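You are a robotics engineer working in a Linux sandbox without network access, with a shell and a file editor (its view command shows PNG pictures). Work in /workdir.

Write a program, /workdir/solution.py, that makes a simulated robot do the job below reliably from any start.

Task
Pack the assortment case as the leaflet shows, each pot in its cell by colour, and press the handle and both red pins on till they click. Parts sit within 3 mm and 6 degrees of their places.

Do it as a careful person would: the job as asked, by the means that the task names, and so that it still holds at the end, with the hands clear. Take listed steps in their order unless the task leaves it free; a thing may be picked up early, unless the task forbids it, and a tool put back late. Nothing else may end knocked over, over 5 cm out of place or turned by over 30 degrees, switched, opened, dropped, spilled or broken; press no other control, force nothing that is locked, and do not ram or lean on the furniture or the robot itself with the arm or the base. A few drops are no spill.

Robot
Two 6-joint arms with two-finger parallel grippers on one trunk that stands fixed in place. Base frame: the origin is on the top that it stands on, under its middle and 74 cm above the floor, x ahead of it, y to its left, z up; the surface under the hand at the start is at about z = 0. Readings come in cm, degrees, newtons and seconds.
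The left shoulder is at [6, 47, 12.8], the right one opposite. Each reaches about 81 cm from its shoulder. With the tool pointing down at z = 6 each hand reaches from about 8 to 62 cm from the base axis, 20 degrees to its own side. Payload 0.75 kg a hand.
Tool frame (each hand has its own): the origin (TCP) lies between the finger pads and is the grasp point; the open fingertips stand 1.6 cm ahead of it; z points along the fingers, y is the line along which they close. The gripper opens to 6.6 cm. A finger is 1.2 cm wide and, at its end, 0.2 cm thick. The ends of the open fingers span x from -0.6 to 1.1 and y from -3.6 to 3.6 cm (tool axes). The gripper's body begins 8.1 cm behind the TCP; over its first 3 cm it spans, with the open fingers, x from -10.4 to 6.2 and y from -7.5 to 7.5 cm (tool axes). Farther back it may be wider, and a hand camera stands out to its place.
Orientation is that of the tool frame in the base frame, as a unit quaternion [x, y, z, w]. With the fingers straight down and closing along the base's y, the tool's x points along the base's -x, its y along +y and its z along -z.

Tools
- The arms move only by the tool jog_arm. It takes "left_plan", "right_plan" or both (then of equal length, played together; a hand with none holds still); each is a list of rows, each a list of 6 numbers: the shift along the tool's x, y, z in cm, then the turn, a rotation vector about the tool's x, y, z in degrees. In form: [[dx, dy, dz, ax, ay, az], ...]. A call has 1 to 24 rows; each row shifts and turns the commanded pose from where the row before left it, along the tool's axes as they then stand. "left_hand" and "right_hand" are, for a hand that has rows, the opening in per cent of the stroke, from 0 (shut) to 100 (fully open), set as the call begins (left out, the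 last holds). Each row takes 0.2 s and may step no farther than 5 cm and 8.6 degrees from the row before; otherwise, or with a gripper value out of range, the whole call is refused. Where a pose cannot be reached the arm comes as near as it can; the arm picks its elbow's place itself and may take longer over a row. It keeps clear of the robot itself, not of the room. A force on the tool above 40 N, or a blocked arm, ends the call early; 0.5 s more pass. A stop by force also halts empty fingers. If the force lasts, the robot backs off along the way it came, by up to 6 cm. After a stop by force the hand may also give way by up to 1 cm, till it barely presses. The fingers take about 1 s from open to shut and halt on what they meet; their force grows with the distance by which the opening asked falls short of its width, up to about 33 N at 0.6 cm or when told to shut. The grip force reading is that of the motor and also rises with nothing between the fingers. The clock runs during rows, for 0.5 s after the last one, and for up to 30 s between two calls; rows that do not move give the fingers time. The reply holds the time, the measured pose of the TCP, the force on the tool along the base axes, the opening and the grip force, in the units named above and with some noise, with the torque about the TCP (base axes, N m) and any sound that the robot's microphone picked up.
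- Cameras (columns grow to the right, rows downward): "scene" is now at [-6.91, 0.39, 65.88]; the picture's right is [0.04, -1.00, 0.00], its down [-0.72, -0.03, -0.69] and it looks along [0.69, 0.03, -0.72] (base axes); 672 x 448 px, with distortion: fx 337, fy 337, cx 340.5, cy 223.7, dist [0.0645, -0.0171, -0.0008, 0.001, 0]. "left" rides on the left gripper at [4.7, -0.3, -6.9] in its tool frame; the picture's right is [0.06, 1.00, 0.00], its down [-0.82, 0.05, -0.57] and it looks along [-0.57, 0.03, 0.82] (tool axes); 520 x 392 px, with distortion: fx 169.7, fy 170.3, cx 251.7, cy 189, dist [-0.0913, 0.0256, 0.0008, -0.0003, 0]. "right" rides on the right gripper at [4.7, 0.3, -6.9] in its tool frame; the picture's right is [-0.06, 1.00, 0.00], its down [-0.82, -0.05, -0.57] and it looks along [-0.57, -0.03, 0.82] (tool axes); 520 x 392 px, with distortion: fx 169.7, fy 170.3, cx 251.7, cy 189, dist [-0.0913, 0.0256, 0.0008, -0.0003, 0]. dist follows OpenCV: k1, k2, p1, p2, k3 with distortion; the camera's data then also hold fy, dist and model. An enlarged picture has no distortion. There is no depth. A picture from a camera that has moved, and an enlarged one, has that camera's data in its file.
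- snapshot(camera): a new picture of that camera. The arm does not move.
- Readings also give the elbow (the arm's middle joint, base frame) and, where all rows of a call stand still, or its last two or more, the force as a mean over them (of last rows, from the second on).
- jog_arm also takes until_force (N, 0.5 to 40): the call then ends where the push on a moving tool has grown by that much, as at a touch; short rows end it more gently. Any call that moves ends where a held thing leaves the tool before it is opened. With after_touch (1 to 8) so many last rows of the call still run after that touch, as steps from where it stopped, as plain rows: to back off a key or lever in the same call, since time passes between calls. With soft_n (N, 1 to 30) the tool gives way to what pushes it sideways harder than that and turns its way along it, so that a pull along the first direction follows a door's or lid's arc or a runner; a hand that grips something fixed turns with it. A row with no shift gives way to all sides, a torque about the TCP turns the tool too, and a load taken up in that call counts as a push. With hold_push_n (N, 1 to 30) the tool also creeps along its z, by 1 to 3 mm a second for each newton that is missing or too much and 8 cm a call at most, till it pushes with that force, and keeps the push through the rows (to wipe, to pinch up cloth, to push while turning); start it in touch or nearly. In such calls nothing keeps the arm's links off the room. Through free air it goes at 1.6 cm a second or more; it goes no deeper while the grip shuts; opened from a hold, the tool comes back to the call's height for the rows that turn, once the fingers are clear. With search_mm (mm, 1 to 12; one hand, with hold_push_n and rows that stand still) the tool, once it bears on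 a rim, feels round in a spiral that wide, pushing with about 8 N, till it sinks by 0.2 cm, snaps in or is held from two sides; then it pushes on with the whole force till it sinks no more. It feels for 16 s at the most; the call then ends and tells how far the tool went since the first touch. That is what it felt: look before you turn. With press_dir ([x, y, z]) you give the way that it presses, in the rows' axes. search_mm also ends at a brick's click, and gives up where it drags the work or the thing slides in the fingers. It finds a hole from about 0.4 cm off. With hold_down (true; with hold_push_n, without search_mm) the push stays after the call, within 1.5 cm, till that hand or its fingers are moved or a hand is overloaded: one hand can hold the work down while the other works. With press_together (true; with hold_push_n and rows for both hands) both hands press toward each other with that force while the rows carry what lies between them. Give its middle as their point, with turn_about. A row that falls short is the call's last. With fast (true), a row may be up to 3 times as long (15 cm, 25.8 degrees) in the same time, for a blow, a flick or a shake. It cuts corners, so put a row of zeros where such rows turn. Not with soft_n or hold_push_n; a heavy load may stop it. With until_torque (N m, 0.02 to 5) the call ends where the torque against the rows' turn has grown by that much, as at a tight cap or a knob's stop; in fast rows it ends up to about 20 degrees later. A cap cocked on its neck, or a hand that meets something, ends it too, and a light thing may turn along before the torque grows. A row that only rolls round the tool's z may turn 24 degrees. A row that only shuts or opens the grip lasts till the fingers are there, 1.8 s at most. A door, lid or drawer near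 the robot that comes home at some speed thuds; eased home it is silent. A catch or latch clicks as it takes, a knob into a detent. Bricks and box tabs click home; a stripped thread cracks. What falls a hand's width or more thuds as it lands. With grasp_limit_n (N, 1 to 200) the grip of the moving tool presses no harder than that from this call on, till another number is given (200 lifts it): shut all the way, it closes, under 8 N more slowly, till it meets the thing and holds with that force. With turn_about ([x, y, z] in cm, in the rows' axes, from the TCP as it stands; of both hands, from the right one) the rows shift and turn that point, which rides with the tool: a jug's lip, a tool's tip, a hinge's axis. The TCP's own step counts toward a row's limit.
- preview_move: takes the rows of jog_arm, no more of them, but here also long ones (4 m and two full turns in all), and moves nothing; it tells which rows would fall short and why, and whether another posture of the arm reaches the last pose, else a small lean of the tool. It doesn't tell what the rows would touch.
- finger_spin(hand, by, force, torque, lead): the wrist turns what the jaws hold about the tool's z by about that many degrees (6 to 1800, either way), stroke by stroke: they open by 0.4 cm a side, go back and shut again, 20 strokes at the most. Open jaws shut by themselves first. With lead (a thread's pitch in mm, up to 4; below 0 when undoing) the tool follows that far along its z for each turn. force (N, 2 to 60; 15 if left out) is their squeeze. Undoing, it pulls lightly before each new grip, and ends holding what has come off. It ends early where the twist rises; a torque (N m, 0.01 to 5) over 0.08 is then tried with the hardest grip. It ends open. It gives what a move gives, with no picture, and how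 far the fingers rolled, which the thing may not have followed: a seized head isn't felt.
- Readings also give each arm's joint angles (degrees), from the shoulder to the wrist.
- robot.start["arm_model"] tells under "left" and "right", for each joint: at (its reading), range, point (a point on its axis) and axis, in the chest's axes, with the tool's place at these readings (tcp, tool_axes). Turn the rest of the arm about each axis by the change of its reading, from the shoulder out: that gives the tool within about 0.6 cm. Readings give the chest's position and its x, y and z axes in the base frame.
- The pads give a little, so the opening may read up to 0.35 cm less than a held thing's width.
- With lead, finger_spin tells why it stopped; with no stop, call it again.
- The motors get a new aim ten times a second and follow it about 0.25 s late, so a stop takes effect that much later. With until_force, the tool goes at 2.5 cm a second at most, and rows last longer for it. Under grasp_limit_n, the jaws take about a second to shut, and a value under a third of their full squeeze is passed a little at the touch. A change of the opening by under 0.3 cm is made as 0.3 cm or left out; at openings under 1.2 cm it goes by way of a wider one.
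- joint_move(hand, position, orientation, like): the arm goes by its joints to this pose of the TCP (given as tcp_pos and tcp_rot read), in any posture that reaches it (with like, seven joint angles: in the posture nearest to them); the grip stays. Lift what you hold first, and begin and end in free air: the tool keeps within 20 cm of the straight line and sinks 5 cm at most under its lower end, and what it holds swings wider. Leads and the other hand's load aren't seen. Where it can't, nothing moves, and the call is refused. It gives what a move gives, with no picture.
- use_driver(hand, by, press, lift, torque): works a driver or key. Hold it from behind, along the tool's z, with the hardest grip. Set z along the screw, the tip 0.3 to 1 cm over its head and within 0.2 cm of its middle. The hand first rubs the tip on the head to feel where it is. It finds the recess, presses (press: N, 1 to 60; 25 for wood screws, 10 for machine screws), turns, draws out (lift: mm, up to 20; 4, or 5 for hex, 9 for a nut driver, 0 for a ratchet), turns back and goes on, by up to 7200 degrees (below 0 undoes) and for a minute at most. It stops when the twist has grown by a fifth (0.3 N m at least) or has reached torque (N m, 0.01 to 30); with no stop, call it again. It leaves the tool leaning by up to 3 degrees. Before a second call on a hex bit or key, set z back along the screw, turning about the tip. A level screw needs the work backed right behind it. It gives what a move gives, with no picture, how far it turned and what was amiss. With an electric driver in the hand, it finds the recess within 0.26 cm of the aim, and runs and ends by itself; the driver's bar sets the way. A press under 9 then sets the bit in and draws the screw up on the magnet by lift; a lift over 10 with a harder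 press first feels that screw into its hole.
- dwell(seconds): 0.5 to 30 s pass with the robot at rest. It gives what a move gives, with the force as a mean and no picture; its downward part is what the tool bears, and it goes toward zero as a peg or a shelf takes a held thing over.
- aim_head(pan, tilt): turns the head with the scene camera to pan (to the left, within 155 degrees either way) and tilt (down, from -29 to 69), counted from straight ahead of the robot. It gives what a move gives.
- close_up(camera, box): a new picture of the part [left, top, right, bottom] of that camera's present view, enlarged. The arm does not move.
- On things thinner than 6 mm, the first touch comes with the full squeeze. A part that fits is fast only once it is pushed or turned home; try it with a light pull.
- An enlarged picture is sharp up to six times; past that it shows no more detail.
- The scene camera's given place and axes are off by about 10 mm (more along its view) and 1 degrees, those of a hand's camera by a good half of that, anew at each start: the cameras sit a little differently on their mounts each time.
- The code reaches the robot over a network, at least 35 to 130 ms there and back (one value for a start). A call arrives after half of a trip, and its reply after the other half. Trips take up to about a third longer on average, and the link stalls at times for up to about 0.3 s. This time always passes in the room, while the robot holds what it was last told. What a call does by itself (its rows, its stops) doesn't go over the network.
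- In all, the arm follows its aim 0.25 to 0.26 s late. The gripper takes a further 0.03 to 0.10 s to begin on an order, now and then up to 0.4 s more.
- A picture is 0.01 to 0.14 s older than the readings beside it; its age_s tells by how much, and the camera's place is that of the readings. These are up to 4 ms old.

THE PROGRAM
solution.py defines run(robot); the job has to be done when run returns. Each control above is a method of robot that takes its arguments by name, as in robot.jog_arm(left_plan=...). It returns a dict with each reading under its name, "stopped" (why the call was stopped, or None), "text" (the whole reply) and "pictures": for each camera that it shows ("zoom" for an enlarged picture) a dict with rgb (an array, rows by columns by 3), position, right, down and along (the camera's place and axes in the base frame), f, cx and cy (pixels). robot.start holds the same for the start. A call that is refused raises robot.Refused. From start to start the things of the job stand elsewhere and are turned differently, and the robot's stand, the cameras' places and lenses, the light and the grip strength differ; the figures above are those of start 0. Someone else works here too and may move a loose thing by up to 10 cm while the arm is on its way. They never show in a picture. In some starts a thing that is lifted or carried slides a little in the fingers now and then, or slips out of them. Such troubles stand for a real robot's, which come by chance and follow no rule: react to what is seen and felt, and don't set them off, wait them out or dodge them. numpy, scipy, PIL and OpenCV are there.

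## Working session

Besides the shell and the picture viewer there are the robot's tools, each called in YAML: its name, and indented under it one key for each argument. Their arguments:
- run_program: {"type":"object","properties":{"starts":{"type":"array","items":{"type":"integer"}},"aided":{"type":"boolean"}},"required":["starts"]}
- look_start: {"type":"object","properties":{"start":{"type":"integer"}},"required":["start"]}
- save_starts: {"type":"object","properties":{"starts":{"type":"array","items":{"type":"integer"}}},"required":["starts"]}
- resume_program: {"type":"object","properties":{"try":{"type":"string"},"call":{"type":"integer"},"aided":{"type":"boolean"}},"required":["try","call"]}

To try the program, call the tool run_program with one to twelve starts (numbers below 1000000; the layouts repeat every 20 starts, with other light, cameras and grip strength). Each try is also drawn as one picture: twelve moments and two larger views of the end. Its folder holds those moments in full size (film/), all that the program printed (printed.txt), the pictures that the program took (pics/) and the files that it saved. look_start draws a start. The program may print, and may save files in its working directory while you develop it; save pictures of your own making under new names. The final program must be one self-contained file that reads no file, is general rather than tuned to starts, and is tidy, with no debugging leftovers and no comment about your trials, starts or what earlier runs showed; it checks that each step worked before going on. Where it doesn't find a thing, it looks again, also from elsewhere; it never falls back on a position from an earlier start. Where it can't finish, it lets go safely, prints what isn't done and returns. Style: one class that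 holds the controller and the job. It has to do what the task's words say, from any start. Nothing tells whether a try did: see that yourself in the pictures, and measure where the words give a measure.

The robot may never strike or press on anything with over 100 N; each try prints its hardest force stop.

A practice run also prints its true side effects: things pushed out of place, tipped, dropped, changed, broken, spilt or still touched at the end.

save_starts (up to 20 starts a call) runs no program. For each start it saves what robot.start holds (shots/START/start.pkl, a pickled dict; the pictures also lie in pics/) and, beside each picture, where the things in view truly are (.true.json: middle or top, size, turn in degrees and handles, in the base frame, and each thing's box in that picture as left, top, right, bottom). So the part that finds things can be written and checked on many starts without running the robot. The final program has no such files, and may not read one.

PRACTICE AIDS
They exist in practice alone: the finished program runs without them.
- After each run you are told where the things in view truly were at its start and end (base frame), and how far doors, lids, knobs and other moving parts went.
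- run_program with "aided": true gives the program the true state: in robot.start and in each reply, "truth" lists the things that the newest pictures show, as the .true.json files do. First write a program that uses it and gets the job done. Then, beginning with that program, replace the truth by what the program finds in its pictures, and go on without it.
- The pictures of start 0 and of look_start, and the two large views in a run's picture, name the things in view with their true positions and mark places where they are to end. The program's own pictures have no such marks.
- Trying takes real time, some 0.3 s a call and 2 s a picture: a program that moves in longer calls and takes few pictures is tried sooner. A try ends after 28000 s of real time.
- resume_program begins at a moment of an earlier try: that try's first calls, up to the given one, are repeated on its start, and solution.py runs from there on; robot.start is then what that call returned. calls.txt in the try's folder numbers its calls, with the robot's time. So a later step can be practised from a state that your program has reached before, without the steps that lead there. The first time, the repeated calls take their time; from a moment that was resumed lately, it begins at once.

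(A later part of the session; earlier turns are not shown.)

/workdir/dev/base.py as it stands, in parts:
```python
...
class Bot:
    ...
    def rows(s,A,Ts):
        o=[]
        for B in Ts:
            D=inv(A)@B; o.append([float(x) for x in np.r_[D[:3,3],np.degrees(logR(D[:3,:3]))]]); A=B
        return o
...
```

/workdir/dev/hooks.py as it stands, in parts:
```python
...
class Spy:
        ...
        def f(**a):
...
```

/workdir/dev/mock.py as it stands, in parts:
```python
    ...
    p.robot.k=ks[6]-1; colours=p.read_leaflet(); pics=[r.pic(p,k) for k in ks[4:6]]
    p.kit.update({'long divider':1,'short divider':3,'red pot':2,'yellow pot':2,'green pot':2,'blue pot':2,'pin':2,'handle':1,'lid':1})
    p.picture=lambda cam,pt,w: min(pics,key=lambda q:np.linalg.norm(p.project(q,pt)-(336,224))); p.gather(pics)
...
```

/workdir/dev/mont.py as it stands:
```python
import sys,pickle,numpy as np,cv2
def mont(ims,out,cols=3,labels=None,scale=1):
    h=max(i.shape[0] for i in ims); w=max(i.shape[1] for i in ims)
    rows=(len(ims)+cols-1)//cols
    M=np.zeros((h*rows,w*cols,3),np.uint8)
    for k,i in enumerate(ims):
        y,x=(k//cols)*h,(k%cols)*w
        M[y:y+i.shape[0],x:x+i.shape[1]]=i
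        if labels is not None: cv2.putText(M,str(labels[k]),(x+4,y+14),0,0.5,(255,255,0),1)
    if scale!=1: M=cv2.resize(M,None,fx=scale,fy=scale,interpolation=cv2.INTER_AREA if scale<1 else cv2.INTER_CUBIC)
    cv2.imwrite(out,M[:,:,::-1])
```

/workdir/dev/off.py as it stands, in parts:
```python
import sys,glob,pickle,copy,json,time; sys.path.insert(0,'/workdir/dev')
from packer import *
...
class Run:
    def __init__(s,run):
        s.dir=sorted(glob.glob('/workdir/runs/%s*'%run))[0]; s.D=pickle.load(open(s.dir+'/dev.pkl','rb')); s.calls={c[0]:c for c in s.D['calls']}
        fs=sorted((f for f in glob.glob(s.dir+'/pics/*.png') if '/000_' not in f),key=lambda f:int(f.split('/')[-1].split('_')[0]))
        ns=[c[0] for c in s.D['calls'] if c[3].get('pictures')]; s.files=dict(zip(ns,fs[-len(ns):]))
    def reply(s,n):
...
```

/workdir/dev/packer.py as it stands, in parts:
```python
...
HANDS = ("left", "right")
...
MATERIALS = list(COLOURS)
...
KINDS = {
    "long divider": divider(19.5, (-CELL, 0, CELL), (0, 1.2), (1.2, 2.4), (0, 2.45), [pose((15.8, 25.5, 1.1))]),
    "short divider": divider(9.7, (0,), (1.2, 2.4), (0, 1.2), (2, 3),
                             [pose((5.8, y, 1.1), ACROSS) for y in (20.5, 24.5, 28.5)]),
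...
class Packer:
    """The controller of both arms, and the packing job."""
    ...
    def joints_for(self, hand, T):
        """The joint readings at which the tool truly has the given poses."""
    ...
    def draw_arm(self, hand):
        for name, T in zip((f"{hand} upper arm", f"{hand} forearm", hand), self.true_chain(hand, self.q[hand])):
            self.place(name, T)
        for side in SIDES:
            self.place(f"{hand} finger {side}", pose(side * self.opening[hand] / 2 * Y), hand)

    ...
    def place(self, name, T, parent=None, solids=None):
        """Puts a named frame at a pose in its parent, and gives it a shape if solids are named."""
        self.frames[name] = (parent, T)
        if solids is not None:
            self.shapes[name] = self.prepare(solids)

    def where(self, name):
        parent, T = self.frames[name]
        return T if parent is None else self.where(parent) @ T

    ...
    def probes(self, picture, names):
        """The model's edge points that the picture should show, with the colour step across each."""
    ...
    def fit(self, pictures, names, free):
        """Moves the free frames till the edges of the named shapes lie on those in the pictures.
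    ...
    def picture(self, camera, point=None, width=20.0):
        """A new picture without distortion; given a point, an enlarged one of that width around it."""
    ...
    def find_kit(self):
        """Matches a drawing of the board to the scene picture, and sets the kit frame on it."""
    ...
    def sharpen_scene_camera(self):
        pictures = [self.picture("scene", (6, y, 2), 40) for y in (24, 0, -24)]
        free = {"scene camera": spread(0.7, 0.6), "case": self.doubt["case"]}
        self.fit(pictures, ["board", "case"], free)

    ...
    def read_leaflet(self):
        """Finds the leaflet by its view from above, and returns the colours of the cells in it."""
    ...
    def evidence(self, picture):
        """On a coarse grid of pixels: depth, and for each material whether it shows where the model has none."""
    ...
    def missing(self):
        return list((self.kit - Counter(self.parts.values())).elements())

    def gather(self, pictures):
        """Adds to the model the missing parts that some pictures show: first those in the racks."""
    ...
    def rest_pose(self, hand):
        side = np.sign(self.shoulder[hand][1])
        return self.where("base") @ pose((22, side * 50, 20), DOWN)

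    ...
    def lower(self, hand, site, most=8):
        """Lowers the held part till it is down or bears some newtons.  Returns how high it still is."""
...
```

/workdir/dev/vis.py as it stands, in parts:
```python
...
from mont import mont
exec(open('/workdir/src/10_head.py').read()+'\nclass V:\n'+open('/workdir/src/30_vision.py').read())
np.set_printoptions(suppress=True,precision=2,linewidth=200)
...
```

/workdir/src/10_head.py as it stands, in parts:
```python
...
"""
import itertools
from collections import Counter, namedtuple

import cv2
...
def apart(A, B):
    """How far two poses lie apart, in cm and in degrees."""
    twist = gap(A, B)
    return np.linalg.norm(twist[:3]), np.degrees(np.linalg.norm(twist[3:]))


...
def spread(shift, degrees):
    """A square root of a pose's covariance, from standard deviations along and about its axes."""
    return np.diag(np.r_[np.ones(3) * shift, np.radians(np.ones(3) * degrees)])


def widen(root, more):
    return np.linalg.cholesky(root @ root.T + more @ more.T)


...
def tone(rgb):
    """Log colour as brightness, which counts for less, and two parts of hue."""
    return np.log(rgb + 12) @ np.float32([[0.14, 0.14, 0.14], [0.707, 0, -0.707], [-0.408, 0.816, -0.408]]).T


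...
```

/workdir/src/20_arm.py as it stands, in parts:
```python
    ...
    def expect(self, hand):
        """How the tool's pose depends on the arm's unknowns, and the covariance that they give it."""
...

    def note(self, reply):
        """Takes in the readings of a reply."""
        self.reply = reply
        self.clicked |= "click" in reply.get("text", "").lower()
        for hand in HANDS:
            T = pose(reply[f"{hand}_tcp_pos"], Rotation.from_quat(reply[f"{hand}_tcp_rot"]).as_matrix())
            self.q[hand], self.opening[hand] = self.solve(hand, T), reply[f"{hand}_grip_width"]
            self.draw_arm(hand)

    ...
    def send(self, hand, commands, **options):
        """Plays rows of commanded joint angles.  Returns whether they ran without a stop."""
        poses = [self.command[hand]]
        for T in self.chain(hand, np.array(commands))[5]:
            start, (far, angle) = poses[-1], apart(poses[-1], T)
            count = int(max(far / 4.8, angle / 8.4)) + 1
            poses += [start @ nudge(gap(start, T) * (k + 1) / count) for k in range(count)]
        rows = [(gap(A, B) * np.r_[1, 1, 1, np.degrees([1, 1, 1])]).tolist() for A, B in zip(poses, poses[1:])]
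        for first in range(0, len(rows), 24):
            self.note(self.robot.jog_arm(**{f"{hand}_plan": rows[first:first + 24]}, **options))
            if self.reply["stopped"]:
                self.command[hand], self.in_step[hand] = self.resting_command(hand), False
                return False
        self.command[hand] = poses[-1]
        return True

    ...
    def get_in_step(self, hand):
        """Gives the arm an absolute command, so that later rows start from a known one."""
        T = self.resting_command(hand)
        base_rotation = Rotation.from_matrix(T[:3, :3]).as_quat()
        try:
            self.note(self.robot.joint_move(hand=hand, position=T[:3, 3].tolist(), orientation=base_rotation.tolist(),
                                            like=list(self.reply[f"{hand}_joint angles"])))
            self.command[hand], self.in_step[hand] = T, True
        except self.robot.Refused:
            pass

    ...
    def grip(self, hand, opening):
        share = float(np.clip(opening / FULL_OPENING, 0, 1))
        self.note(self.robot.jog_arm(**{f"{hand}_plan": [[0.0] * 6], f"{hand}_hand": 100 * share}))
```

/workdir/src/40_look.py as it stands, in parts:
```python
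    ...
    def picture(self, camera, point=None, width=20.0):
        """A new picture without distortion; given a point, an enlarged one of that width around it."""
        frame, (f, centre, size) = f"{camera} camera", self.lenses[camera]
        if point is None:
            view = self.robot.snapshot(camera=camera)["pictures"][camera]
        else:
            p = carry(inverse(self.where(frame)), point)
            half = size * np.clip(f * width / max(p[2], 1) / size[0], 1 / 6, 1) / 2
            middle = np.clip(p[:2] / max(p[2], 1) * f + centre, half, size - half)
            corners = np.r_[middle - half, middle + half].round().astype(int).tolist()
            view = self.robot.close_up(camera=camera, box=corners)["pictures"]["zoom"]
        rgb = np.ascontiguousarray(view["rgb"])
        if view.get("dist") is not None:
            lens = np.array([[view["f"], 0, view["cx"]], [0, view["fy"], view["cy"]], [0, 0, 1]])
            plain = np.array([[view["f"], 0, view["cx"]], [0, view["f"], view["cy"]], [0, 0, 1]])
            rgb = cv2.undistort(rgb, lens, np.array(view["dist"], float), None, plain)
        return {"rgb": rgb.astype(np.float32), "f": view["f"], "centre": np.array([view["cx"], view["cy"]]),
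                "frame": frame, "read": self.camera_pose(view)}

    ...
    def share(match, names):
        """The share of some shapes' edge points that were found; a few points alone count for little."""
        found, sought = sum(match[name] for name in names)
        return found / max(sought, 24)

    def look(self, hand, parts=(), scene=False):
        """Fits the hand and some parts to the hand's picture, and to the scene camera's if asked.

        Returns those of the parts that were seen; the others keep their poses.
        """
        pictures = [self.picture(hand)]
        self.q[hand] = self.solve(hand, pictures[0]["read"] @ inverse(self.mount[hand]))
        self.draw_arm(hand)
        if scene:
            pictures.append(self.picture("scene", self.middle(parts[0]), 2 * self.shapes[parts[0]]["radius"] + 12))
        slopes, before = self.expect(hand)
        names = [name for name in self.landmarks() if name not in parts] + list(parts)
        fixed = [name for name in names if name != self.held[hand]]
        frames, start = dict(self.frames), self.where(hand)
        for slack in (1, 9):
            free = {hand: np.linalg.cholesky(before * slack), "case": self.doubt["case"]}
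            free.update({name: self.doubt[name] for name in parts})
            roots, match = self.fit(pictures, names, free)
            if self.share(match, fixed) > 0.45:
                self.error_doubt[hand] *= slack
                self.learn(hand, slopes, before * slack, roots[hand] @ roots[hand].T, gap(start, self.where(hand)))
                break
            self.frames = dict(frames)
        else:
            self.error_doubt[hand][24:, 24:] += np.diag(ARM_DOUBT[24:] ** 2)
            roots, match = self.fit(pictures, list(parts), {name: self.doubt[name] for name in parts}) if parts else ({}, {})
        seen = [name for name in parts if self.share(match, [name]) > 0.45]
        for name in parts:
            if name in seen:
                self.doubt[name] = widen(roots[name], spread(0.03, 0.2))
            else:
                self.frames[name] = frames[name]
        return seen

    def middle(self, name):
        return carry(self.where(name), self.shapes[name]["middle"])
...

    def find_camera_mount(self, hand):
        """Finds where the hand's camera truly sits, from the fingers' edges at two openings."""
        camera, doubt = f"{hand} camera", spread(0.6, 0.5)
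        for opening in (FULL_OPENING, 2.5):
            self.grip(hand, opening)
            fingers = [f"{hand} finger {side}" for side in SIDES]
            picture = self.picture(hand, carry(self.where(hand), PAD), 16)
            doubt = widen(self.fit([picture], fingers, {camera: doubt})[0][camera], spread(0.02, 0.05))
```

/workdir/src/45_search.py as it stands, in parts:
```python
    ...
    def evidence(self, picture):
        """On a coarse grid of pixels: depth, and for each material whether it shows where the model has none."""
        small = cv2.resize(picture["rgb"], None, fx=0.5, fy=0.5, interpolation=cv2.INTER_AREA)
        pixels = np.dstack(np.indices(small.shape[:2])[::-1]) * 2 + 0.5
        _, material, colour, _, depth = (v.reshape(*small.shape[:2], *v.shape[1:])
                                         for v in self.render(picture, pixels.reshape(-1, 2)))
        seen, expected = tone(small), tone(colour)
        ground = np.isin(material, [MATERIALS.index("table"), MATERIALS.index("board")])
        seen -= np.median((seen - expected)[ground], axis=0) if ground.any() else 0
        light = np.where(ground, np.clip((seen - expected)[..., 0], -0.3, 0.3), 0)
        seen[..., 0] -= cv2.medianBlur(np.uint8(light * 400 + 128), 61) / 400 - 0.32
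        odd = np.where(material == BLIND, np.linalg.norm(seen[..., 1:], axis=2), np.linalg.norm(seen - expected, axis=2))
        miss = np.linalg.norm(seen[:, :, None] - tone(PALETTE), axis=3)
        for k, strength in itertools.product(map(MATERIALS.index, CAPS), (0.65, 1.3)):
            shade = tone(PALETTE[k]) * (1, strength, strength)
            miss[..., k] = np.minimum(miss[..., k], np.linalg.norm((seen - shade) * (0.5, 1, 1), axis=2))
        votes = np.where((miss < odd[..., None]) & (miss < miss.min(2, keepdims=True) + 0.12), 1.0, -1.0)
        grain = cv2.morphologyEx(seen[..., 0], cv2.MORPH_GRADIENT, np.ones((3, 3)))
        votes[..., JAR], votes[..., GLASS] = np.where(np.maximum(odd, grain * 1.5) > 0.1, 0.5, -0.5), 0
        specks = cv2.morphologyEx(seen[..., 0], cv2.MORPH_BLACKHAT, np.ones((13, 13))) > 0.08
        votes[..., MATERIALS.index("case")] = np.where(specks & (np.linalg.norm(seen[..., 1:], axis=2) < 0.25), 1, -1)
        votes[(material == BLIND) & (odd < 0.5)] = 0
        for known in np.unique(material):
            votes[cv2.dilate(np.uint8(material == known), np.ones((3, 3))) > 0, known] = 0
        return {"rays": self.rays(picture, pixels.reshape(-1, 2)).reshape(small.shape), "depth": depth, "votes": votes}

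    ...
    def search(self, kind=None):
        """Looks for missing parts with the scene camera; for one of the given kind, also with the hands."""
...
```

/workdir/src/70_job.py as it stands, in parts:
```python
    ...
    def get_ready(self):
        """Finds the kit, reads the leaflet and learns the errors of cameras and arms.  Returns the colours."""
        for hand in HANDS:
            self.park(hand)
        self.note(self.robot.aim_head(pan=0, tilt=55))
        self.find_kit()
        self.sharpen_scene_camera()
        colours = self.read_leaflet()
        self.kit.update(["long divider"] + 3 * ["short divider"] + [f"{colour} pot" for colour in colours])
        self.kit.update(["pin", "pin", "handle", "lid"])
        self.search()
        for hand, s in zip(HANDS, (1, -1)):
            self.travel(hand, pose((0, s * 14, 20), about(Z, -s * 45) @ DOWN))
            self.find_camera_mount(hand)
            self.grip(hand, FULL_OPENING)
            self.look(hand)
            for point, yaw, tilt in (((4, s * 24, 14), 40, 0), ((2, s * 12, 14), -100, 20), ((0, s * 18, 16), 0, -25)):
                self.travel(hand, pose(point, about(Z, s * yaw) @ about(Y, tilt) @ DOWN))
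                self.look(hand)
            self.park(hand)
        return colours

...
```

```bash
cd /workdir; sed -n 1,200p runs/009_start1/log.txt | cut -c1-200 | sed -n 1,130p
```

```text
3 travel left [22. 50. 20.] err [ 0.06 -0.01  0.24] q [ 11. -27. 117.  -0.  90.  11.]
6 travel right [ 22. -50.  20.] err [0.   0.02 0.16] q [-10. -27. 117.  -0.  90. -10.]
17 gather: missing ['handle'] cpu 3.3
     new red pot 2 est-true [ 0.24 -0.12 -0.17] true [ 22.8 -34.7   1.6] yaw 79.0/75.3 tilt 88/87.0
19 travel left [ 0. 14. 20.] err [-0.07  0.1  -0.28] q [-52.  15.  80.   0.  85.  -7.]
20 grip left 6.6 -> 6.6 0.0
22 grip left 2.5 -> 2.44 0.0
24 grip left 6.6 -> 6.58 0.0
25 look left at [-2.31 14.18 19.88] corr 2.27 4.06 marks [ 630 1091] cpu 0.3
26 travel left [ 4. 24. 14.] err [-0.01 -0.   -0.01] q [-35.  14.  92.   2.  75. -71.]
27 look left at [ 4.03 23.74 14.05] corr 0.27 0.99 marks [407 626] cpu 0.1
29 travel left [ 2. 12. 14.] err [0.07 0.15 0.14] q [-56.  35.  65.  16.  97.  46.]
30 look left at [ 2.06 12.12 14.  ] corr 0.14 0.24 marks [ 723 1045] cpu 0.2
32 travel left [ 0. 18. 16.] err [ 0.1  -0.05 -0.15] q [-56.   6. 102.  25.  61. -63.]
33 look left at [ 0.09 18.01 15.91] corr 0.09 0.08 marks [447 767] cpu 0.1
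35 travel left [-7.5 46.5 20. ] err [-0.01  0.02  0.11] q [  7. -22. 114.   2.  89.  10.]
37 travel right [  0. -14.  20.] err [-0.02  0.08 -0.17] q [57. 26. 65.  0. 89. 12.]
38 grip right 6.6 -> 6.6 0.0
40 grip right 2.5 -> 2.53 0.0
42 grip right 6.6 -> 6.53 0.0
43 look right at [ -1.74 -13.16  19.9 ] corr 1.92 3.48 marks [ 691 1123] cpu 0.2
44 travel right [  4. -24.  14.] err [ 0.04  0.03 -0.16] q [40. 21. 84.  3. 77. 80.]
45 look right at [  4.12 -23.75  13.76] corr 0.25 0.99 marks [495 697] cpu 0.1
47 travel right [  2. -12.  14.] err [ 0.04 -0.14  0.32] q [ 59.  46.  46. -11. 104. -43.]
48 look right at [  2.07 -12.12  14.21] corr 0.12 0.26 marks [ 787 1175] cpu 0.2
50 travel right [  0. -18.  16.] err [ 0.07 -0.01 -0.22] q [ 60.  14.  92. -21.  64.  69.]
51 look right at [  0.05 -18.08  15.85] corr 0.10 0.25 marks [601 860] cpu 0.1
53 travel right [ -7.5 -53.5  20. ] err [-0.05 -0.02  0.14] q [-13. -22. 114.   3.  89. -13.]
['blue', 'yellow', 'green', 'red', 'red', 'blue', 'yellow', 'green']
===== handle [0.  0.  3.6] call 53 t 109.1
57 gather: missing ['handle'] cpu 2.4
59 gather: missing ['handle'] cpu 1.1
60 travel left [-1.36 34.73 15.59] err [ 0.02  0.02 -0.11] q [-16. -13. 118.  -7.  65.  20.]
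61 look left at [-1.48 34.75 15.57] corr 0.16 1.00 marks [381 690] cpu 0.2
62 gather: missing [] cpu 0.5
     new handle 1 est-true [-0.11  0.03  0.32] true [-4.6 32.5  1.7] yaw 142.0/141.3 tilt 90/97.1
63 travel left [-7.5 46.5 20. ] err [-0.06 -0.06  0.09] q [  8. -21. 113.   2.  90.  11.]
ROUTE handle 1 5.69 left [ 0.3 -3.6  1.8] [-1.  0.  0.] meet cpu 0.3
   meet at [-14.63   6.32  16.86] giver z [ 0.52 -0.44 -0.73] taker z [-0.48  0.55 -0.68] [0.  0.  2.9] [-0.   -0.5  -0.87]
64 grip left 5.2 -> 5.17 0.1
65 travel left [-6.77 35.16  8.3 ] err [-0.03  0.02 -0.1 ] q [-20.  -4. 125.  -4.  68.  24.]
67 look left at [-6.68 35.24  8.15] corr 0.15 0.75 marks [576 920] cpu 0.4
      handle 1 [197 268]  est-true [-0.08 -0.02  0.07] true [-4.6 32.5  1.7] yaw 142.0/141.9 tilt 90/90.3
68 glide left err [-0.02  0.08  0.05] 0.26 F [5.5, -1.3, -0.3] w 5.17
69 look left at [-7.34 34.63  4.85] corr 0.12 0.32 marks [211 420] cpu 0.2
      handle 1 [ 92 108]  est-true [-0.07 -0.07  0.02] true [-4.6 32.5  1.7] yaw 142.0/141.9 tilt 90/90.2
70 glide left err [-0.07  0.04 -0.03] 0.31 F [0.1, -0.9, 2.6] w 5.17
70 settle 0 from [-0.07  0.04 -0.03] to [-0.07  0.04 -0.03] 0.31
71 grip left 0 -> 3.52 32.8
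72 glide left err [-0.1   0.14 -0.1 ] 0.51 F [-0.1, -0.6, -4.5] w 3.52
74 look left at [-7.45 34.73  6.25] corr 0.09 0.10 marks [479 680] cpu 0.2
      handle 1 [128 172]  est-true [-0.02  0.02  0.02] true [-4.7 32.6  5.1] yaw 142.0/142.2 tilt 90/90.6
ROUTE handle 1 5.53 left [-0.31  3.74  1.8 ] [1.   0.01 0.01] meet cpu 0.2
   meet at [-8.74 -9.6  13.87] giver z [ 0.44 -0.31 -0.84] taker z [-0.47  0.72 -0.51] [0.  0.  2.9] [ 0.    0.5  -0.87]
76 travel left [-6.28 -6.74 15.33] err [ 0.16 -0.11  0.07] q [-77.  34.  68.  28.  57.  30.]
78 look left at [-6.23 -6.89 15.51] corr 0.15 0.38 marks [ 834 1174] cpu 0.3
      handle 1 [51 76]  est-true [ 0.02 -0.06  0.03] true [ -7.3 -10.3  14.9] yaw 64.0/63.5 tilt 58/59.3
79 grip right 3.2 -> 3.23 0.1
80 travel right [ -1.62 -17.7   20.44] err [-0.01  0.04 -0.06] q [ 27.  19.  93.  64.  84. -34.]
81 look right at [ -1.63 -17.67  20.4 ] corr 0.02 0.69 marks [366 633] cpu 0.2
82 glide right err [-0.06 -0.05 -0.12] 0.42 F [-0.6, -1.1, 0.8] w 3.23
83 look right at [ -3.89 -14.51  17.99] corr 0.12 0.36 marks [333 538] cpu 0.2
      handle 1 [64 68]  est-true [-0.26  0.22 -0.09] true [ -7.3 -10.3  14.9] yaw 64.0/63.9 tilt 58/58.0
84 glide right err [-0.05 -0.05 -0.06] 0.28 F [0.1, -1.0, 1.3] w 3.23
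85 look right at [ -5.38 -12.2   16.68] corr 0.05 0.09 marks [312 484] cpu 0.2
      handle 1 [56 59]  est-true [-0.26  0.16 -0.09] true [ -7.3 -10.3  14.9] yaw 64.0/64.2 tilt 58/57.9
86 glide right err [-0.05  0.04  0.02] 0.34 F [-3.2, -4.6, 0.4] w 3.23
86 settle 0 from [-0.05  0.04  0.02] to [-0.05  0.04  0.02] 0.34
87 grip right 0 -> 1.47 33.5
88 grip left 5.2 -> 5.24 0.0
89 glide left err [ 0.1   0.06 -0.55] 0.90 F [0.2, 1.0, -4.5] w 5.24
91 travel left [-7.5 46.5 20. ] err [0.01 0.03 0.07] q [  7. -21. 114.   2.  89.  10.]
93 look right at [ -6.08 -10.81  15.85] corr 0.05 0.08 marks [ 774 1192] cpu 0.3
      handle 1 [139 152]  est-true [-0.02  0.01  0.08] true [ -7.3 -10.3  14.9] yaw 64.0/63.9 tilt 58/58.6
ROUTE handle 1 1.14 right [-0.04  0.15  2.57] [ 0.01  0.49 -0.87] final cpu 0.0
95 travel right [12.73  0.1  11.39] err [-0.09  0.1   0.28] q [ 46.  57.  34.  22.  69. -48.]
97 look right at [12.7   0.24 11.65] corr 0.08 0.28 marks [363 570] cpu 0.3
      handle 1 [ 86 100]  est-true [ 0.05  0.01 -0.02] true [12.7  0.2 10.1] yaw 90.0/88.8 tilt 1/3.5
      lid 1 [185 271]  est-true [ 0.01  0.   -0.08] true [12.8  0.   3.2] yaw -90.0/90.0 tilt 0/0.7
99 look right at [12.7   0.25 11.64] corr 0.01 0.09 marks [614 923] cpu 0.3
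      lid 1 [175 249]  est-true [ 0.01  0.   -0.08] true [12.8  0.   3.2] yaw -90.0/90.0 tilt 0/0.7
100 glide right err [-0.04 -0.04  0.21] 0.58 F [-0.2, 1.4, 2.0] w 1.47
102 look right at [12.81 -0.03  9.38] corr 0.07 0.13 marks [418 671] cpu 0.3
      handle 1 [ 97 112]  est-true [ 0.   -0.02 -0.01] true [12.8  0.   7.8] yaw 90.0/90.0 tilt 2/1.2
      lid 1 [143 230]  est-true [ 0.02  0.01 -0.07] true [12.8  0.   3.2] yaw -90.0/90.0 tilt 0/0.7
104 settle 2 from [ 0.03 -0.07  0.21] to [-0.02  0.04 -0.07] 0.17
105 glide right err [0.14 0.13 0.23] 0.32 F [5.1, 3.3, 8.2] w 1.47
106 bear 2 moved [-0.04 -0.01  0.01] F [9.1, 8.3, 3.6] w 1.47 
107 bear 5 moved [-0.01 -0.07 -0.03] F [-3.2, -1.7, 9.0] w 1.47 
107 lowered to [0.14 0.11 0.56]
108 bear 9 moved [-0.02  0.01 -0.01] F [-1.0, 0.6, 12.7] w 1.47 
109 bear 14 moved [-0.02  0.03 -0.04] F [2.0, 5.5, 17.5] w 1.5 
   110 jog_arm stopped None ['heard: snap']
110 bear 19 moved [-0.02 -0.   -0.11] F [-0.8, 2.3, 24.9] w 1.52 
111 bear 24 moved [ 0.01 -0.13 -0.43] F [4.3, 9.1, 25.0] w 1.47 
112 bear 29 moved [ 0.05 -0.34 -1.  ] F [3.3, 8.7, 26.2] w 1.21 
   113 jog_arm stopped stopped in row 5 (right hand): the force on the tool passed its limit at 42 N (the readings are from after the stop); the commanded pose is now the measured one ['stops so far: 
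113 bear 33 moved [ 0.01 -0.02 -0.02] F [0.4, 0.8, 1.7] w 1.21 
   114 jog_arm stopped None ['stops so far: 1, the hardest at 42 N']
   115 jog_arm stopped None ['stops so far: 1, the hardest at 42 N']
117 look right at [12.94 -0.34  6.33] corr 0.10 0.18 marks [340 657] cpu 0.2
      handle 1 [ 14 110] UNSEEN est-true [ 0.41 -0.71 -1.52] true [12.8  0.1  6.3] yaw 91.0/91.5 tilt 0/13.7
119 look right at [12.95 -0.34  6.33] corr 0.01 0.01 marks [334 645] cpu 0.3
      handle 1 [ 24 119] UNSEEN est-true [ 0.41 -0.71 -1.52] true [12.8  0.1  6.3] yaw 91.0/91.5 tilt 0/13.6
119 !!!! TROUBLE the handle 1 is not where it should be
   120 jog_arm stopped None ['stops so far: 1, the hardest at 42 N']
   121 jog_arm stopped None ['stops so far: 1, the hardest at 42 N']
   122 jog_arm stopped None ['stops so far: 1, the hardest at 42 N']
122 glide right err [-0.11 -0.17 -1.17] 1.09 F [2.0, 1.6, 0.6] w 1.19
   123 joint_move stopped None ['stops so far: 1, the hardest at 42 N']
   124 jog_arm stopped None ['stops so far: 1, the hardest at 42 N']
   125 jog_arm stopped None ['stops so far: 1, the hardest at 42 N']
125 travel right [ -7.5 -53.5  20. ] err [ 0.29 -0.1   0.26] q [-13. -20. 113.   3.  89. -13.]
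128 gather: missing ['handle'] cpu 1.7
129 gather: missing ['handle'] cpu 0.4
   130 jog_arm stopped None ['stops so far: 1, the hardest at 42 N']
130 grip left 6.6 -> 6.6 0.1
   131 jog_arm stopped None ['stops so far: 1, the hardest at 42 N']
131 travel left [-1.36 34.73 15.59] err [ 0.25 -0.06 -0.01] q [-16. -13. 118.  -7.  64.  20.]
132 look left at [-1.11 34.67 15.6 ] corr 0.02 0.27 marks [403 710] cpu 0.2
133 gather: missing ['handle'] cpu 0.5
   134 jog_arm stopped None ['stops so far: 1, the hardest at 42 N']
134 travel left [-7.5 46.5 20. ] err [ 0.09 -0.09  0.1 ] q [  7. -21. 114.   2.  89.  10.]
   135 jog_arm stopped None ['stops so far: 1, the hardest at 42 N']
135 grip right 6.6 -> 6.56 0.0
   136 jog_arm stopped None ['stops so far: 1, the hardest at 42 N']
136 travel right [ -1.36 -34.73  15.59] err [0.08 0.13 0.04] q [ 28.  -9. 114.   8.  62.  -4.]
137 look right at [ -1.26 -34.64  15.52] corr 0.12 0.21 marks [633 895] cpu 0.2
138 gather: missing ['handle'] cpu 0.5
   139 jog_arm stopped None ['stops so far: 1, the hardest at 42 N']
```

```bash
cd /workdir; sed -n 76,146p runs/009_start9/log.txt | cut -c1-170
```

```text
      handle 1 [45 49]  est-true [ 0.07 -0.04 -0.05] true [-4.7 -6.3 14.1] yaw -73.0/-73.6 tilt 52/52.3
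ROUTE handle 1 1.20 right [ 0.02 -0.19  2.66] [-0.01 -0.51 -0.86] final cpu 0.0
99 travel right [12.57  0.04 11.49] err [ 0.   -0.15  0.07] q [ 55.  56.  35.  15.  63. -38.]
101 look right at [12.55 -0.07 11.5 ] corr 0.07 0.44 marks [419 605] cpu 0.3
      handle 1 [ 85 106]  est-true [ 0.04 -0.04  0.01] true [12.6 -0.1  9.9] yaw -90.0/-89.9 tilt 1/1.0
      lid 1 [180 252]  est-true [ 0.03 -0.02 -0.03] true [12.8  0.   3.2] yaw -90.0/90.0 tilt 0/0.3
103 look right at [12.56 -0.06 11.47] corr 0.03 0.11 marks [692 910] cpu 0.3
      lid 1 [178 237]  est-true [ 0.04 -0.01 -0.03] true [12.8  0.   3.2] yaw -90.0/90.0 tilt 0/0.5
104 glide right err [0.12 0.05 0.12] 0.15 F [-1.6, -1.4, 1.2] w 1.5
106 look right at [12.98 -0.01  9.35] corr 0.10 0.12 marks [481 674] cpu 0.3
      handle 1 [ 95 117]  est-true [ 0.   -0.03 -0.03] true [13.   0.   7.7] yaw -90.0/-89.5 tilt 1/0.9
      lid 1 [158 215]  est-true [ 0.06 -0.02 -0.05] true [12.8  0.   3.2] yaw -90.0/90.0 tilt 0/0.6
107 settle 1 from [ 0.09 -0.03  0.07] to [-0.03 -0.01 -0.02] 0.92
108 glide right err [0.02 0.02 0.18] 0.11 F [-1.1, 0.4, 2.7] w 1.5
109 bear 2 moved [ 0.    0.02 -0.05] F [3.9, 6.1, 8.6] w 1.5 
109 lowered to [0.08 0.03 0.87]
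   110 jog_arm stopped None ['heard: snap']
110 bear 9 moved [-0.05 -0.02 -0.09] F [-0.2, -0.1, 10.7] w 1.5 
111 bear 14 moved [-0.02 -0.   -0.01] F [3.1, 5.7, 16.5] w 1.5 
112 bear 19 moved [-0.02 -0.   -0.01] F [5.5, 9.1, 23.2] w 1.5 
113 bear 24 moved [-0.01 -0.05 -0.  ] F [4.8, 10.2, 26.0] w 1.5 
114 bear 29 moved [-0.02 -0.01 -0.02] F [7.7, 14.4, 30.6] w 1.53 
115 bear 33 moved [-0.05 -0.71 -1.52] F [7.4, 12.4, 29.2] w 1.19 
119 look right at [12.77 -0.77  6.44] corr 0.03 0.08 marks [412 726] cpu 0.2
      handle 1 [11 98] UNSEEN est-true [ 0.23 -0.67 -1.62] true [12.7 -0.3  6.4] yaw -90.0/-89.2 tilt 0/7.0
121 look right at [12.78 -0.8   6.47] corr 0.04 0.04 marks [420 667] cpu 0.3
      handle 1 [61 96]  est-true [ 0.06 -0.05 -0.24] true [12.7 -0.3  6.4] yaw -90.0/-90.4 tilt 0/1.7
121 !!!! TROUBLE the handle 1 does not click
124 glide right err [-0.25 -0.09 -1.01] 1.02 F [1.6, 0.5, -0.3] w 1.19
ROUTE handle 1 1.41 right [-0.09  0.36  1.28] [-0.05 -0.41 -0.91] final cpu 0.0
125 travel right [12.93 -0.46 10.12] err [-0.19 -0.12 -0.22] q [ 56.  61.  29.   9.  70. -36.]
127 look right at [12.71 -0.57  9.89] corr 0.04 0.10 marks 0 cpu 0.5
      handle 1 [ 74 101]  est-true [ 0.05  0.05 -0.17] true [12.6 -0.2  9.8] yaw -89.0/-90.5 tilt 2/0.9
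      lid 1 [  7 289] UNSEEN est-true [ 0.36  0.18 -3.55] true [12.5 -0.2  6.7] yaw -89.0/90.0 tilt 2/0.6
129 look right at [12.71 -0.53  9.93] corr 0.05 0.30 marks [573 791] cpu 0.3
      lid 1 [  9 272] UNSEEN est-true [ 0.36  0.18 -3.55] true [12.5 -0.2  6.7] yaw -89.0/90.0 tilt 2/0.6
131 look right at [12.7  -0.52  9.93] corr 0.02 0.05 marks [573 788] cpu 0.4
      lid 1 [104 207]  est-true [ 1.34 -0.15 -1.67] true [12.5 -0.2  6.7] yaw -89.0/90.5 tilt 2/2.0
132 glide right err [ 0.06 -0.06 -0.27] 0.19 F [-7.9, -11.4, 0.0] w 1.19
134 look right at [13.93 -0.68  9.51] corr 0.05 0.08 marks 0 cpu 0.5
      handle 1 [ 72 100]  est-true [-0.01  0.04 -0.11] true [13.9 -0.3  9.4] yaw -89.0/-89.9 tilt 4/4.5
      lid 1 [ 25 181] UNSEEN est-true [ 0.14  0.15 -1.17] true [13.7 -0.5  6.2] yaw -88.0/90.5 tilt 4/2.0
137 settle 3 from [ 0.06 -0.01 -0.17] to [-0.03  0.02  0.17] 0.11
138 glide right err [-0.01 -0.01 -0.2 ] 0.35 F [8.6, 14.2, -0.5] w 1.19
138 lowered to [ 0.05 -0.3   0.3 ]
139 bear 9 moved [-0.19 -0.62 -1.69] F [2.8, 4.8, 7.7] w 1.19 
140 bear 14 moved [ 0.   -0.   -0.01] F [3.8, 7.5, 16.4] w 1.19 
141 bear 19 moved [ 0.01 -0.01 -0.01] F [6.5, 11.4, 20.6] w 1.19 
142 bear 24 moved [ 0.   -0.03 -0.01] F [-1.4, 0.3, 22.1] w 1.16 
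143 bear 29 moved [ 0.   -0.04 -0.02] F [10.1, 16.7, 33.0] w 1.16 
   144 jog_arm stopped stopped in row 5 (right hand): the force on the tool passed its limit at 40 N (the readings are from after the stop); the commanded pose is now the
144 bear 33 moved [ 0.01 -0.01  0.01] F [0.6, 0.4, 2.5] w 1.16 
   145 jog_arm stopped None ['stops so far: 1, the hardest at 40 N']
   146 jog_arm stopped None ['stops so far: 1, the hardest at 40 N']
148 look right at [13.66 -1.35  6.33] corr 0.04 0.10 marks [446 656] cpu 0.2
      handle 1 [61 93]  est-true [ 0.02  0.05 -0.1 ] true [13.6 -0.9  6.3] yaw -87.0/-88.7 tilt 0/3.9
148 !!!! TROUBLE the handle 1 does not click
   149 jog_arm stopped None ['stops so far: 1, the hardest at 40 N']
   150 jog_arm stopped None ['stops so far: 1, the hardest at 40 N']
   151 jog_arm stopped None ['stops so far: 1, the hardest at 40 N']
151 glide right err [-0.09  0.04 -0.21] 0.57 F [-1.0, -2.3, -0.2] w 1.16
ROUTE handle 1 5.58 right [-0.06  0.44  1.07] [-0.01 -0.38 -0.92] spare cpu 0.2
   152 joint_move stopped None ['stops so far: 1, the hardest at 40 N']
   153 jog_arm stopped None ['stops so far: 1, the hardest at 40 N']
   154 jog_arm stopped None ['heard: pop', 'stops so far: 1, the hardest at 40 N']
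154 travel right [-11.97 -11.     4.91] err [0.41 0.86 2.34] q [ 79.  23.  99.   4.  33. -16.]
156 look right at [-11.57 -10.15   7.25] corr 0.02 0.10 marks 0 cpu 0.5
      handle 1 [45 58]  est-true [ 0.08 -0.03 -0.01] true [-11.6  -9.7   7.4] yaw -87.0/-86.8 tilt 8/5.5
   157 jog_arm stopped stopped in row 10 (right hand): the force on the tool passed its limit at 42 N (the readings are from after the stop); the commanded pose is now th
157 glide right err [0.57 1.73 5.12] 7.07 F [-1.0, -0.4, 3.4] w 1.12
159 look right at [-11.51  -9.21   7.28] corr 0.03 0.12 marks 0 cpu 0.5
```

```bash
cd /workdir; ls runs/009_start1/pics | head -40; python3 - <<'E'
import sys; sys.path.insert(0,'dev')
from mont import mont
import cv2,glob
fs=sorted(glob.glob('runs/009_start1/pics/*.png'))
print([f.split('/')[-1] for f in fs[:20]])
E
```

```text
000_left.json
000_left.png
000_right.json
000_right.png
000_scene.json
000_scene.png
010_scene.json
010_scene.png
011_zoom.json
011_zoom.png
012_zoom.json
012_zoom.png
013_zoom.json
013_zoom.png
014_zoom.json
014_zoom.png
015_zoom.json
015_zoom.png
016_zoom.json
016_zoom.png
017_zoom.json
017_zoom.png
018_zoom.json
018_zoom.png
019_zoom.json
019_zoom.png
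024_zoom.json
024_zoom.png
026_zoom.json
026_zoom.png
029_left.json
029_left.png
032_left.json
032_left.png
036_left.json
036_left.png
040_left.json
040_left.png
048_zoom.json
048_zoom.png
['000_left.png', '000_right.png', '000_scene.png', '010_scene.png', '011_zoom.png', '012_zoom.png', '013_zoom.png', '014_zoom.png', '015_zoom.png', '016_zoom.png', '017_zoom.png', '018_zoom.png', '019_zoom.png', '024_zoom.png', '026_zoom.png', '029_left.png', '032_left.png', '036_left.png', '040_left.png', '048_zoom.png']
```

```bash
cd /workdir; python3 - <<'E'
import sys; sys.path.insert(0,'dev')
from mont import mont
import cv2,glob
ims=[cv2.imread(f)[:,:,::-1] for f in ['runs/009_start1/pics/010_scene.png','runs/009_start1/pics/016_zoom.png','runs/009_start9/pics/010_scene.png','runs/009_start9/pics/016_zoom.png']]
mont(ims,'/tmp/a.png',2,scale=0.9)
E
```

```text
(no output)
```

View /tmp/a.png

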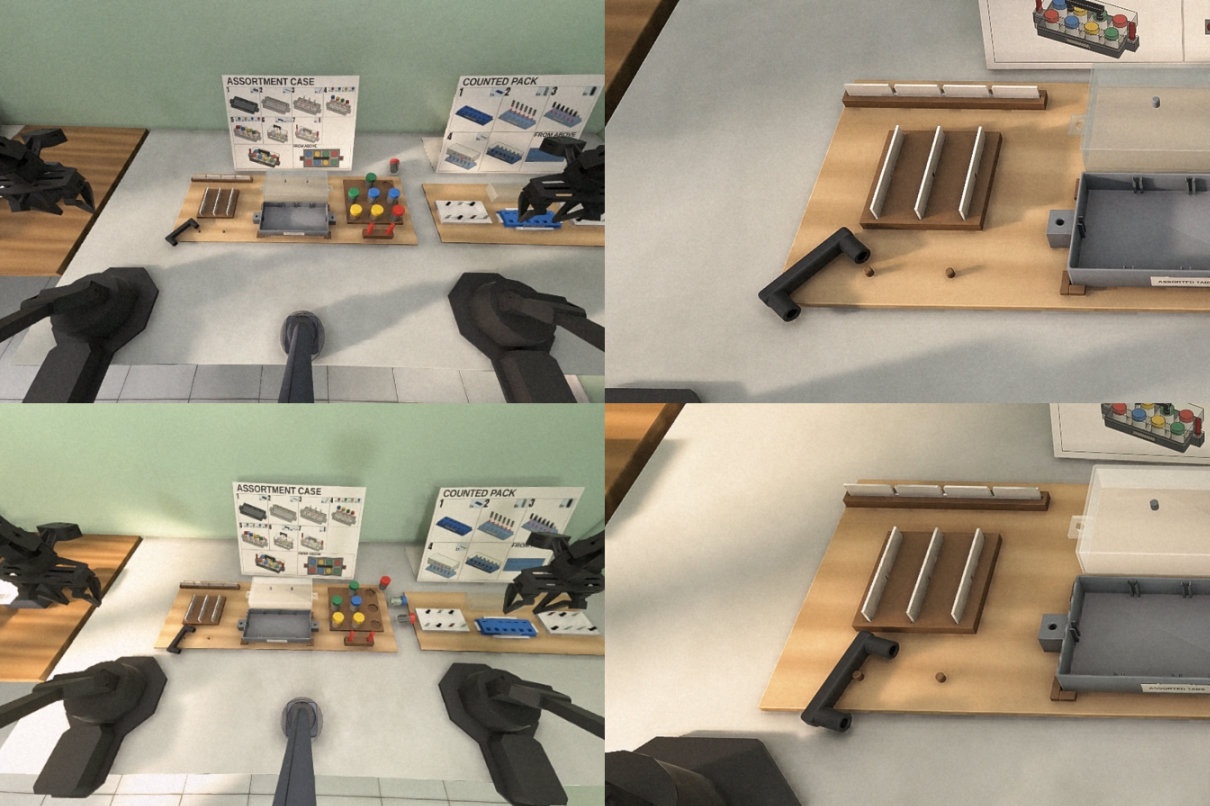

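```bash
cd /workdir; cat runs/009_start1/pics/016_zoom.json; echo; cat > /tmp/r.py <<'E'
import sys; sys.path.insert(0,'/workdir/dev')
from off import *
s=sys.argv[1]
fs=sorted(glob.glob(f'/workdir/runs/009_start{s}/pics/*.png'))[3:]
class R:
    start=pickle.load(open(f'/workdir/shots/{s}/start.pkl','rb')); k=0
    def nxt(r):
        f=fs[r.k]; r.k+=1; j=json.load(open(f[:-3]+'json')); j['rgb']=cv2.imread(f)[:,:,::-1].copy(); print('  pic',f[-13:]); return {'pictures':{'scene':j,'zoom':j}}
    def snapshot(r,**a): return r.nxt()
    def close_up(r,**a): return r.nxt()
p=Packer(R())
p.find_kit(); p.sharpen_scene_camera(); c=p.read_leaflet()
for h in HANDS: p.q[h]=p.joints_for(h,p.rest_pose(h)); p.draw_arm(h)
p.kit.update({'long divider':1,'short divider':3,'red pot':2,'yellow pot':2,'green pot':2,'blue pot':2,'pin':2,'handle':1,'lid':1})
pics=[p.picture('scene',(0,0,0)) for _ in range(3)]
o=p.try_pose
def tp(kind,T,*a):
    r=o(kind,T,*a)
    if kind=='handle': print(kind,T[:3,3],r[0],r[1][:3,3])
    return r
p.try_pose=tp
p.gather(pics); print(p.missing())
ev=p.evidence(pics[0]); cv2.imwrite('/tmp/a.png',np.hstack([np.uint8(ev['votes'][...,MATERIALS.index('black')]*120+128),np.uint8(cv2.resize(pics[0]['rgb'],None,fx=.5,fy=.5).mean(2))]))
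E
python3 /tmp/r.py 1
```

```text
{"position": [-7.92, -0.0, 64.53], "right": [-0.0006, -1.0, 0.0], "down": [-0.8185, 0.0005, -0.5744], "along": [0.5744, -0.0003, -0.8185], "f": 912.8, "cx": 692.8, "cy": 191.0, "age_s": 0.042}
  pic 010_scene.png
  pic /011_zoom.png
  pic /012_zoom.png
  pic /013_zoom.png
  pic /014_zoom.png
  pic /015_zoom.png
  pic /016_zoom.png
  pic /017_zoom.png
handle [-4.2 24.5  0.9] 0 [-4.24 24.52  0.9 ]
handle [-4.2 24.5  0.9] 0 [-4.27 24.51  0.9 ]
  pic /018_zoom.png
handle [-5.89 30.65  1.7 ] 1293.0 [-5.67 31.18  1.53]
handle [-5.41 32.    0.63] 976.0 [-5.03 31.97  0.93]
handle [-5.56 31.85  0.9 ] 959.0 [-5.13 31.87  1.12]
handle [-5.96 30.67  3.09] 1185.0 [-5.63 31.32  2.16]
handle [-4.8  32.65  4.5 ] 0.0 [-4.55 32.88  3.94]
handle [-4.8  32.65  4.5 ] 0.0 [-4.3  33.34  3.51]
handle [-5.07 32.36  0.  ] 0.0 [-4.66 32.77  0.15]
handle [-5.07 32.36  0.  ] 919.0 [-4.8  32.17  0.5 ]
  pic /019_zoom.png
['handle']
```

```bash
cd /workdir; cat >> /tmp/r.py <<'E'
p.robot.k-=1; pic=p.picture('scene',(0,0,0)); ev=p.evidence(pic)
cv2.imwrite('/tmp/a.png',np.hstack([np.uint8(ev['votes'][...,MATERIALS.index('black')]*120+128),np.uint8(cv2.resize(pic['rgb'],None,fx=.5,fy=.5).mean(2))]))
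print(pic['f'],pic['centre'])
E
python3 /tmp/r.py 1 | tail -2; ls runs/009_start1/pics/*.png | sed -n 4,16p; cat runs/009_start1/calls.txt | sed -n 7,20p | cut -c1-150
```

```text
  pic /019_zoom.png
1625.4 [1147.4   34.1]
runs/009_start1/pics/010_scene.png
runs/009_start1/pics/011_zoom.png
runs/009_start1/pics/012_zoom.png
runs/009_start1/pics/013_zoom.png
runs/009_start1/pics/014_zoom.png
runs/009_start1/pics/015_zoom.png
runs/009_start1/pics/016_zoom.png
runs/009_start1/pics/017_zoom.png
runs/009_start1/pics/018_zoom.png
runs/009_start1/pics/019_zoom.png
runs/009_start1/pics/024_zoom.png
runs/009_start1/pics/026_zoom.png
runs/009_start1/pics/029_left.png
7 16.9 s aim_head
8 17.1 s snapshot
9 17.5 s close_up
10 17.6 s close_up
11 17.8 s close_up
12 18.5 s close_up
13 18.7 s close_up
14 18.8 s close_up
15 19.0 s close_up
16 20.4 s close_up
17 21.6 s close_up
18 28.0 s jog_arm
19 29.8 s jog_arm
20 30.6 s jog_arm
```

View /tmp/a.png

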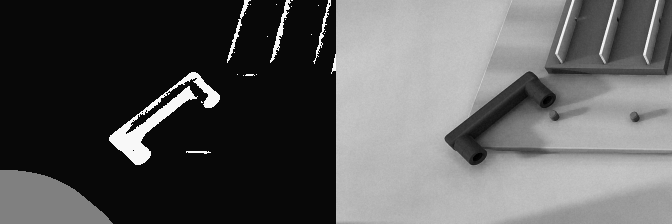

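```bash
cd /workdir; python3 - <<'E'
import re
def sub(f,a,b,c=1):
    s=open(f).read(); assert s.count(a)>=1,(f,a); open(f,'w').write(s.replace(a,b) if c==0 else s.replace(a,b,c))
f='src/20_arm.py'
sub(f,'''    def note(self, reply):
        """Takes in the readings of a reply."""
        self.reply = reply
        self.clicked |= "click" in reply.get("text", "").lower()
''','''    def ask(self, control, **arguments):
        """Calls a control of the robot, and listens for a click meanwhile."""
        reply = getattr(self.robot, control)(**arguments)
        self.clicked |= bool(re.search(r"heard:.*(snap|click)", reply.get("text", "")))
        return reply

    def note(self, reply):
        """Takes in the readings of a reply."""
        self.reply = reply
''')
sub(f,'self.robot.jog_arm(**{f"{hand}_plan": rows[first:first + 24]}, **options)','self.ask("jog_arm", **{f"{hand}_plan": rows[first:first + 24]}, **options)')
sub(f,'''self.robot.joint_move(hand=hand, position=T[:3, 3].tolist(), orientation=base_rotation.tolist(),
                                            like=''','''self.ask("joint_move", hand=hand, position=T[:3, 3].tolist(), orientation=base_rotation.tolist(),
                               like=''')
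sub(f,'self.robot.jog_arm(**{f"{hand}_plan": [[0.0] * 6]','self.ask("jog_arm", **{f"{hand}_plan": [[0.0] * 6]')
sub('src/10_head.py','import itertools\n','import itertools\nimport re\n')
f='src/40_look.py'
sub(f,'self.robot.snapshot(camera=camera)','self.ask("snapshot", camera=camera)')
sub(f,'self.robot.close_up(camera=camera, box=corners)','self.ask("close_up", camera=camera, box=corners)')
sub(f,'''        Returns those of the parts that were seen; the others keep their poses.
''','''        Tells for each part whether it was seen, or None if it is hidden.  Unseen parts keep their poses.
''')
sub(f,'''        slopes, before = self.expect(hand)
        names =''','''        verdicts = dict.fromkeys(parts)
        parts = [name for name in parts if sum(self.probes(picture, [name])["firm"].sum() for picture in pictures) > 20]
        slopes, before = self.expect(hand)
        names =''')
sub(f,'''        seen = [name for name in parts if self.share(match, [name]) > 0.45]
        for name in parts:
            if name in seen:
                self.doubt[name] = widen(roots[name], spread(0.03, 0.2))
            else:
                self.frames[name] = frames[name]
        return seen
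''','''        for name in parts:
            verdicts[name] = bool(self.share(match, [name]) > 0.45)
            if verdicts[name]:
                self.doubt[name] = widen(roots[name], spread(0.03, 0.2))
            else:
                self.frames[name] = frames[name]
        return verdicts
''')
sub(f,'''    def find_camera_mount(''','''    def check_kit(self):
        """Follows the board, should it have been pushed."""
        before, picture = self.where("base"), self.picture("scene", (6, 0, 2), 75)
        match = self.fit([picture], ["board", "case"], {"base": spread((0.8, 0.8, 0.001), (0.001, 0.001, 1.5))})[1]
        if self.share(match, ["board", "case"]) < 0.45 or apart(before, self.where("base"))[0] < 0.15:
            self.place("base", before)
        self.note(self.reply)

    def find_camera_mount(''')
f='src/45_search.py'
sub(f,'''        votes = np.where((miss < odd''','''        for level in (28, 60, 76):
            k = MATERIALS.index("black")
            miss[..., k] = np.minimum(miss[..., k], np.linalg.norm(seen - tone(np.full(3, level)), axis=2))
        votes = np.where((miss < odd''')
sub('src/70_job.py','self.robot.aim_head(pan=0, tilt=55)','self.ask("aim_head", pan=0, tilt=55)')
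E
./build.sh e3; python3 /tmp/r.py 1 | tail -12;  python3 /tmp/r.py 9 | tail -12; cat /tmp/s.py
```

```text
1716 solution.py
  pic /019_zoom.png
handle [-6.34 31.03  1.7 ] 3109.0 [-5.74 31.11  1.7 ]
handle [-5.34 31.99  0.63] 2508.0 [-5.1  31.92  1.01]
handle [-5.34 31.99  0.63] 2435.0 [-5.06 31.95  0.98]
handle [-6.38 30.98  3.15] 2808.0 [-5.78 31.08  2.25]
handle [-4.73 32.63  4.5 ] 0.0 [-4.72 32.73  4.28]
handle [-4.73 32.63  4.5 ] 0.0 [-4.13 33.06  4.71]
handle [-5.22 30.39  1.7 ] 2978.0 [-5.66 31.15  1.67]
handle [-5.24 30.53  2.91] 0.0 [-5.59 31.07  3.22]
[]
  pic /019_zoom.png
1625.4 [1147.4   34.1]
handle [-6.05  4.27  0.9 ] 0.0 [-5.51  4.65  1.09]
handle [-7.96 -0.33  4.1 ] 0 [-8.15  0.02  4.09]
handle [-6.25 -0.48  1.7 ] 0.0 [-5.93 -0.19  1.75]
handle [-6.25 -0.49  1.7 ] 0.0 [-6.13  1.02  1.64]
handle [-0.11 -5.96  2.24] 0.0 [ 0.64 -6.37  2.27]
handle [ -2.77 -11.13   1.3 ] 0.0 [ -2.43 -11.3    1.33]
handle [ -2.88 -11.12   1.5 ] 0.0 [ -2.51 -10.92   1.52]
handle [-0.06  5.63  2.09] 0 [1.62 6.04 2.24]
handle [-0.19 -6.19  3.55] 0.0 [ 0.01 -6.58  3.75]
['red pot', 'handle']
  pic /020_zoom.png
1475.4 [-343.1  135.5]
import sys; sys.path.insert(0,'/workdir/dev')
from off import *
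ims=[]
NAMES={'long divider':'long divider','short divider':'short divider','handle':'black case handle','lid':'clear case lid','pin':'red locking pin',**{c+' pot':c+'-lidded pot' for c in CAPS}}
for s in map(int,sys.argv[1:]):
    r=Run('008_start%d'%s); p=r.at(99); ks=sorted(r.files); p.place('neighbour',pose(),None,NEIGHBOUR)
    truth=r.D['start']['truth']+[x for c in r.D['calls'] for x in c[3].get('truth') or []]
    O=np.array([x for x in truth if x['name']=='long divider'][0]['centre'])-[15.8,25.5,2.3]
    p.robot.k=ks[6]-1; p.read_leaflet(); print(s)
    pics=[r.pic(p,k) for k in ks[4:6]]
    p.kit.update({'long divider':1,'short divider':3,'red pot':2,'yellow pot':2,'green pot':2,'blue pot':2,'pin':2,'handle':1,'lid':1})
    t=time.time()
    def nearest(cam,pt,w): return min(pics,key=lambda q:np.linalg.norm(p.project(q,pt)-(336,224)))
    p.picture=nearest; p.gather(pics); print('   missing',p.missing(),'t %.1f'%(time.time()-t))
    for name,kind in p.parts.items():
        c=p.middle(name); T=p.where(name)
        x=min([x for x in truth if x['name']==NAMES[kind]],key=lambda x:np.linalg.norm(np.array(x['centre'])-O-c)); e=c-(np.array(x['centre'])-O)
        tilt=np.degrees(np.arccos(min(T[2,2],1)))
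        if np.linalg.norm(e)>.25 or abs(tilt-x['tilt'])>3 or x['tilt']>5: print('  ',name,c,'err',e,'tilt %.0f/%d'%(tilt,x['tilt']))
```

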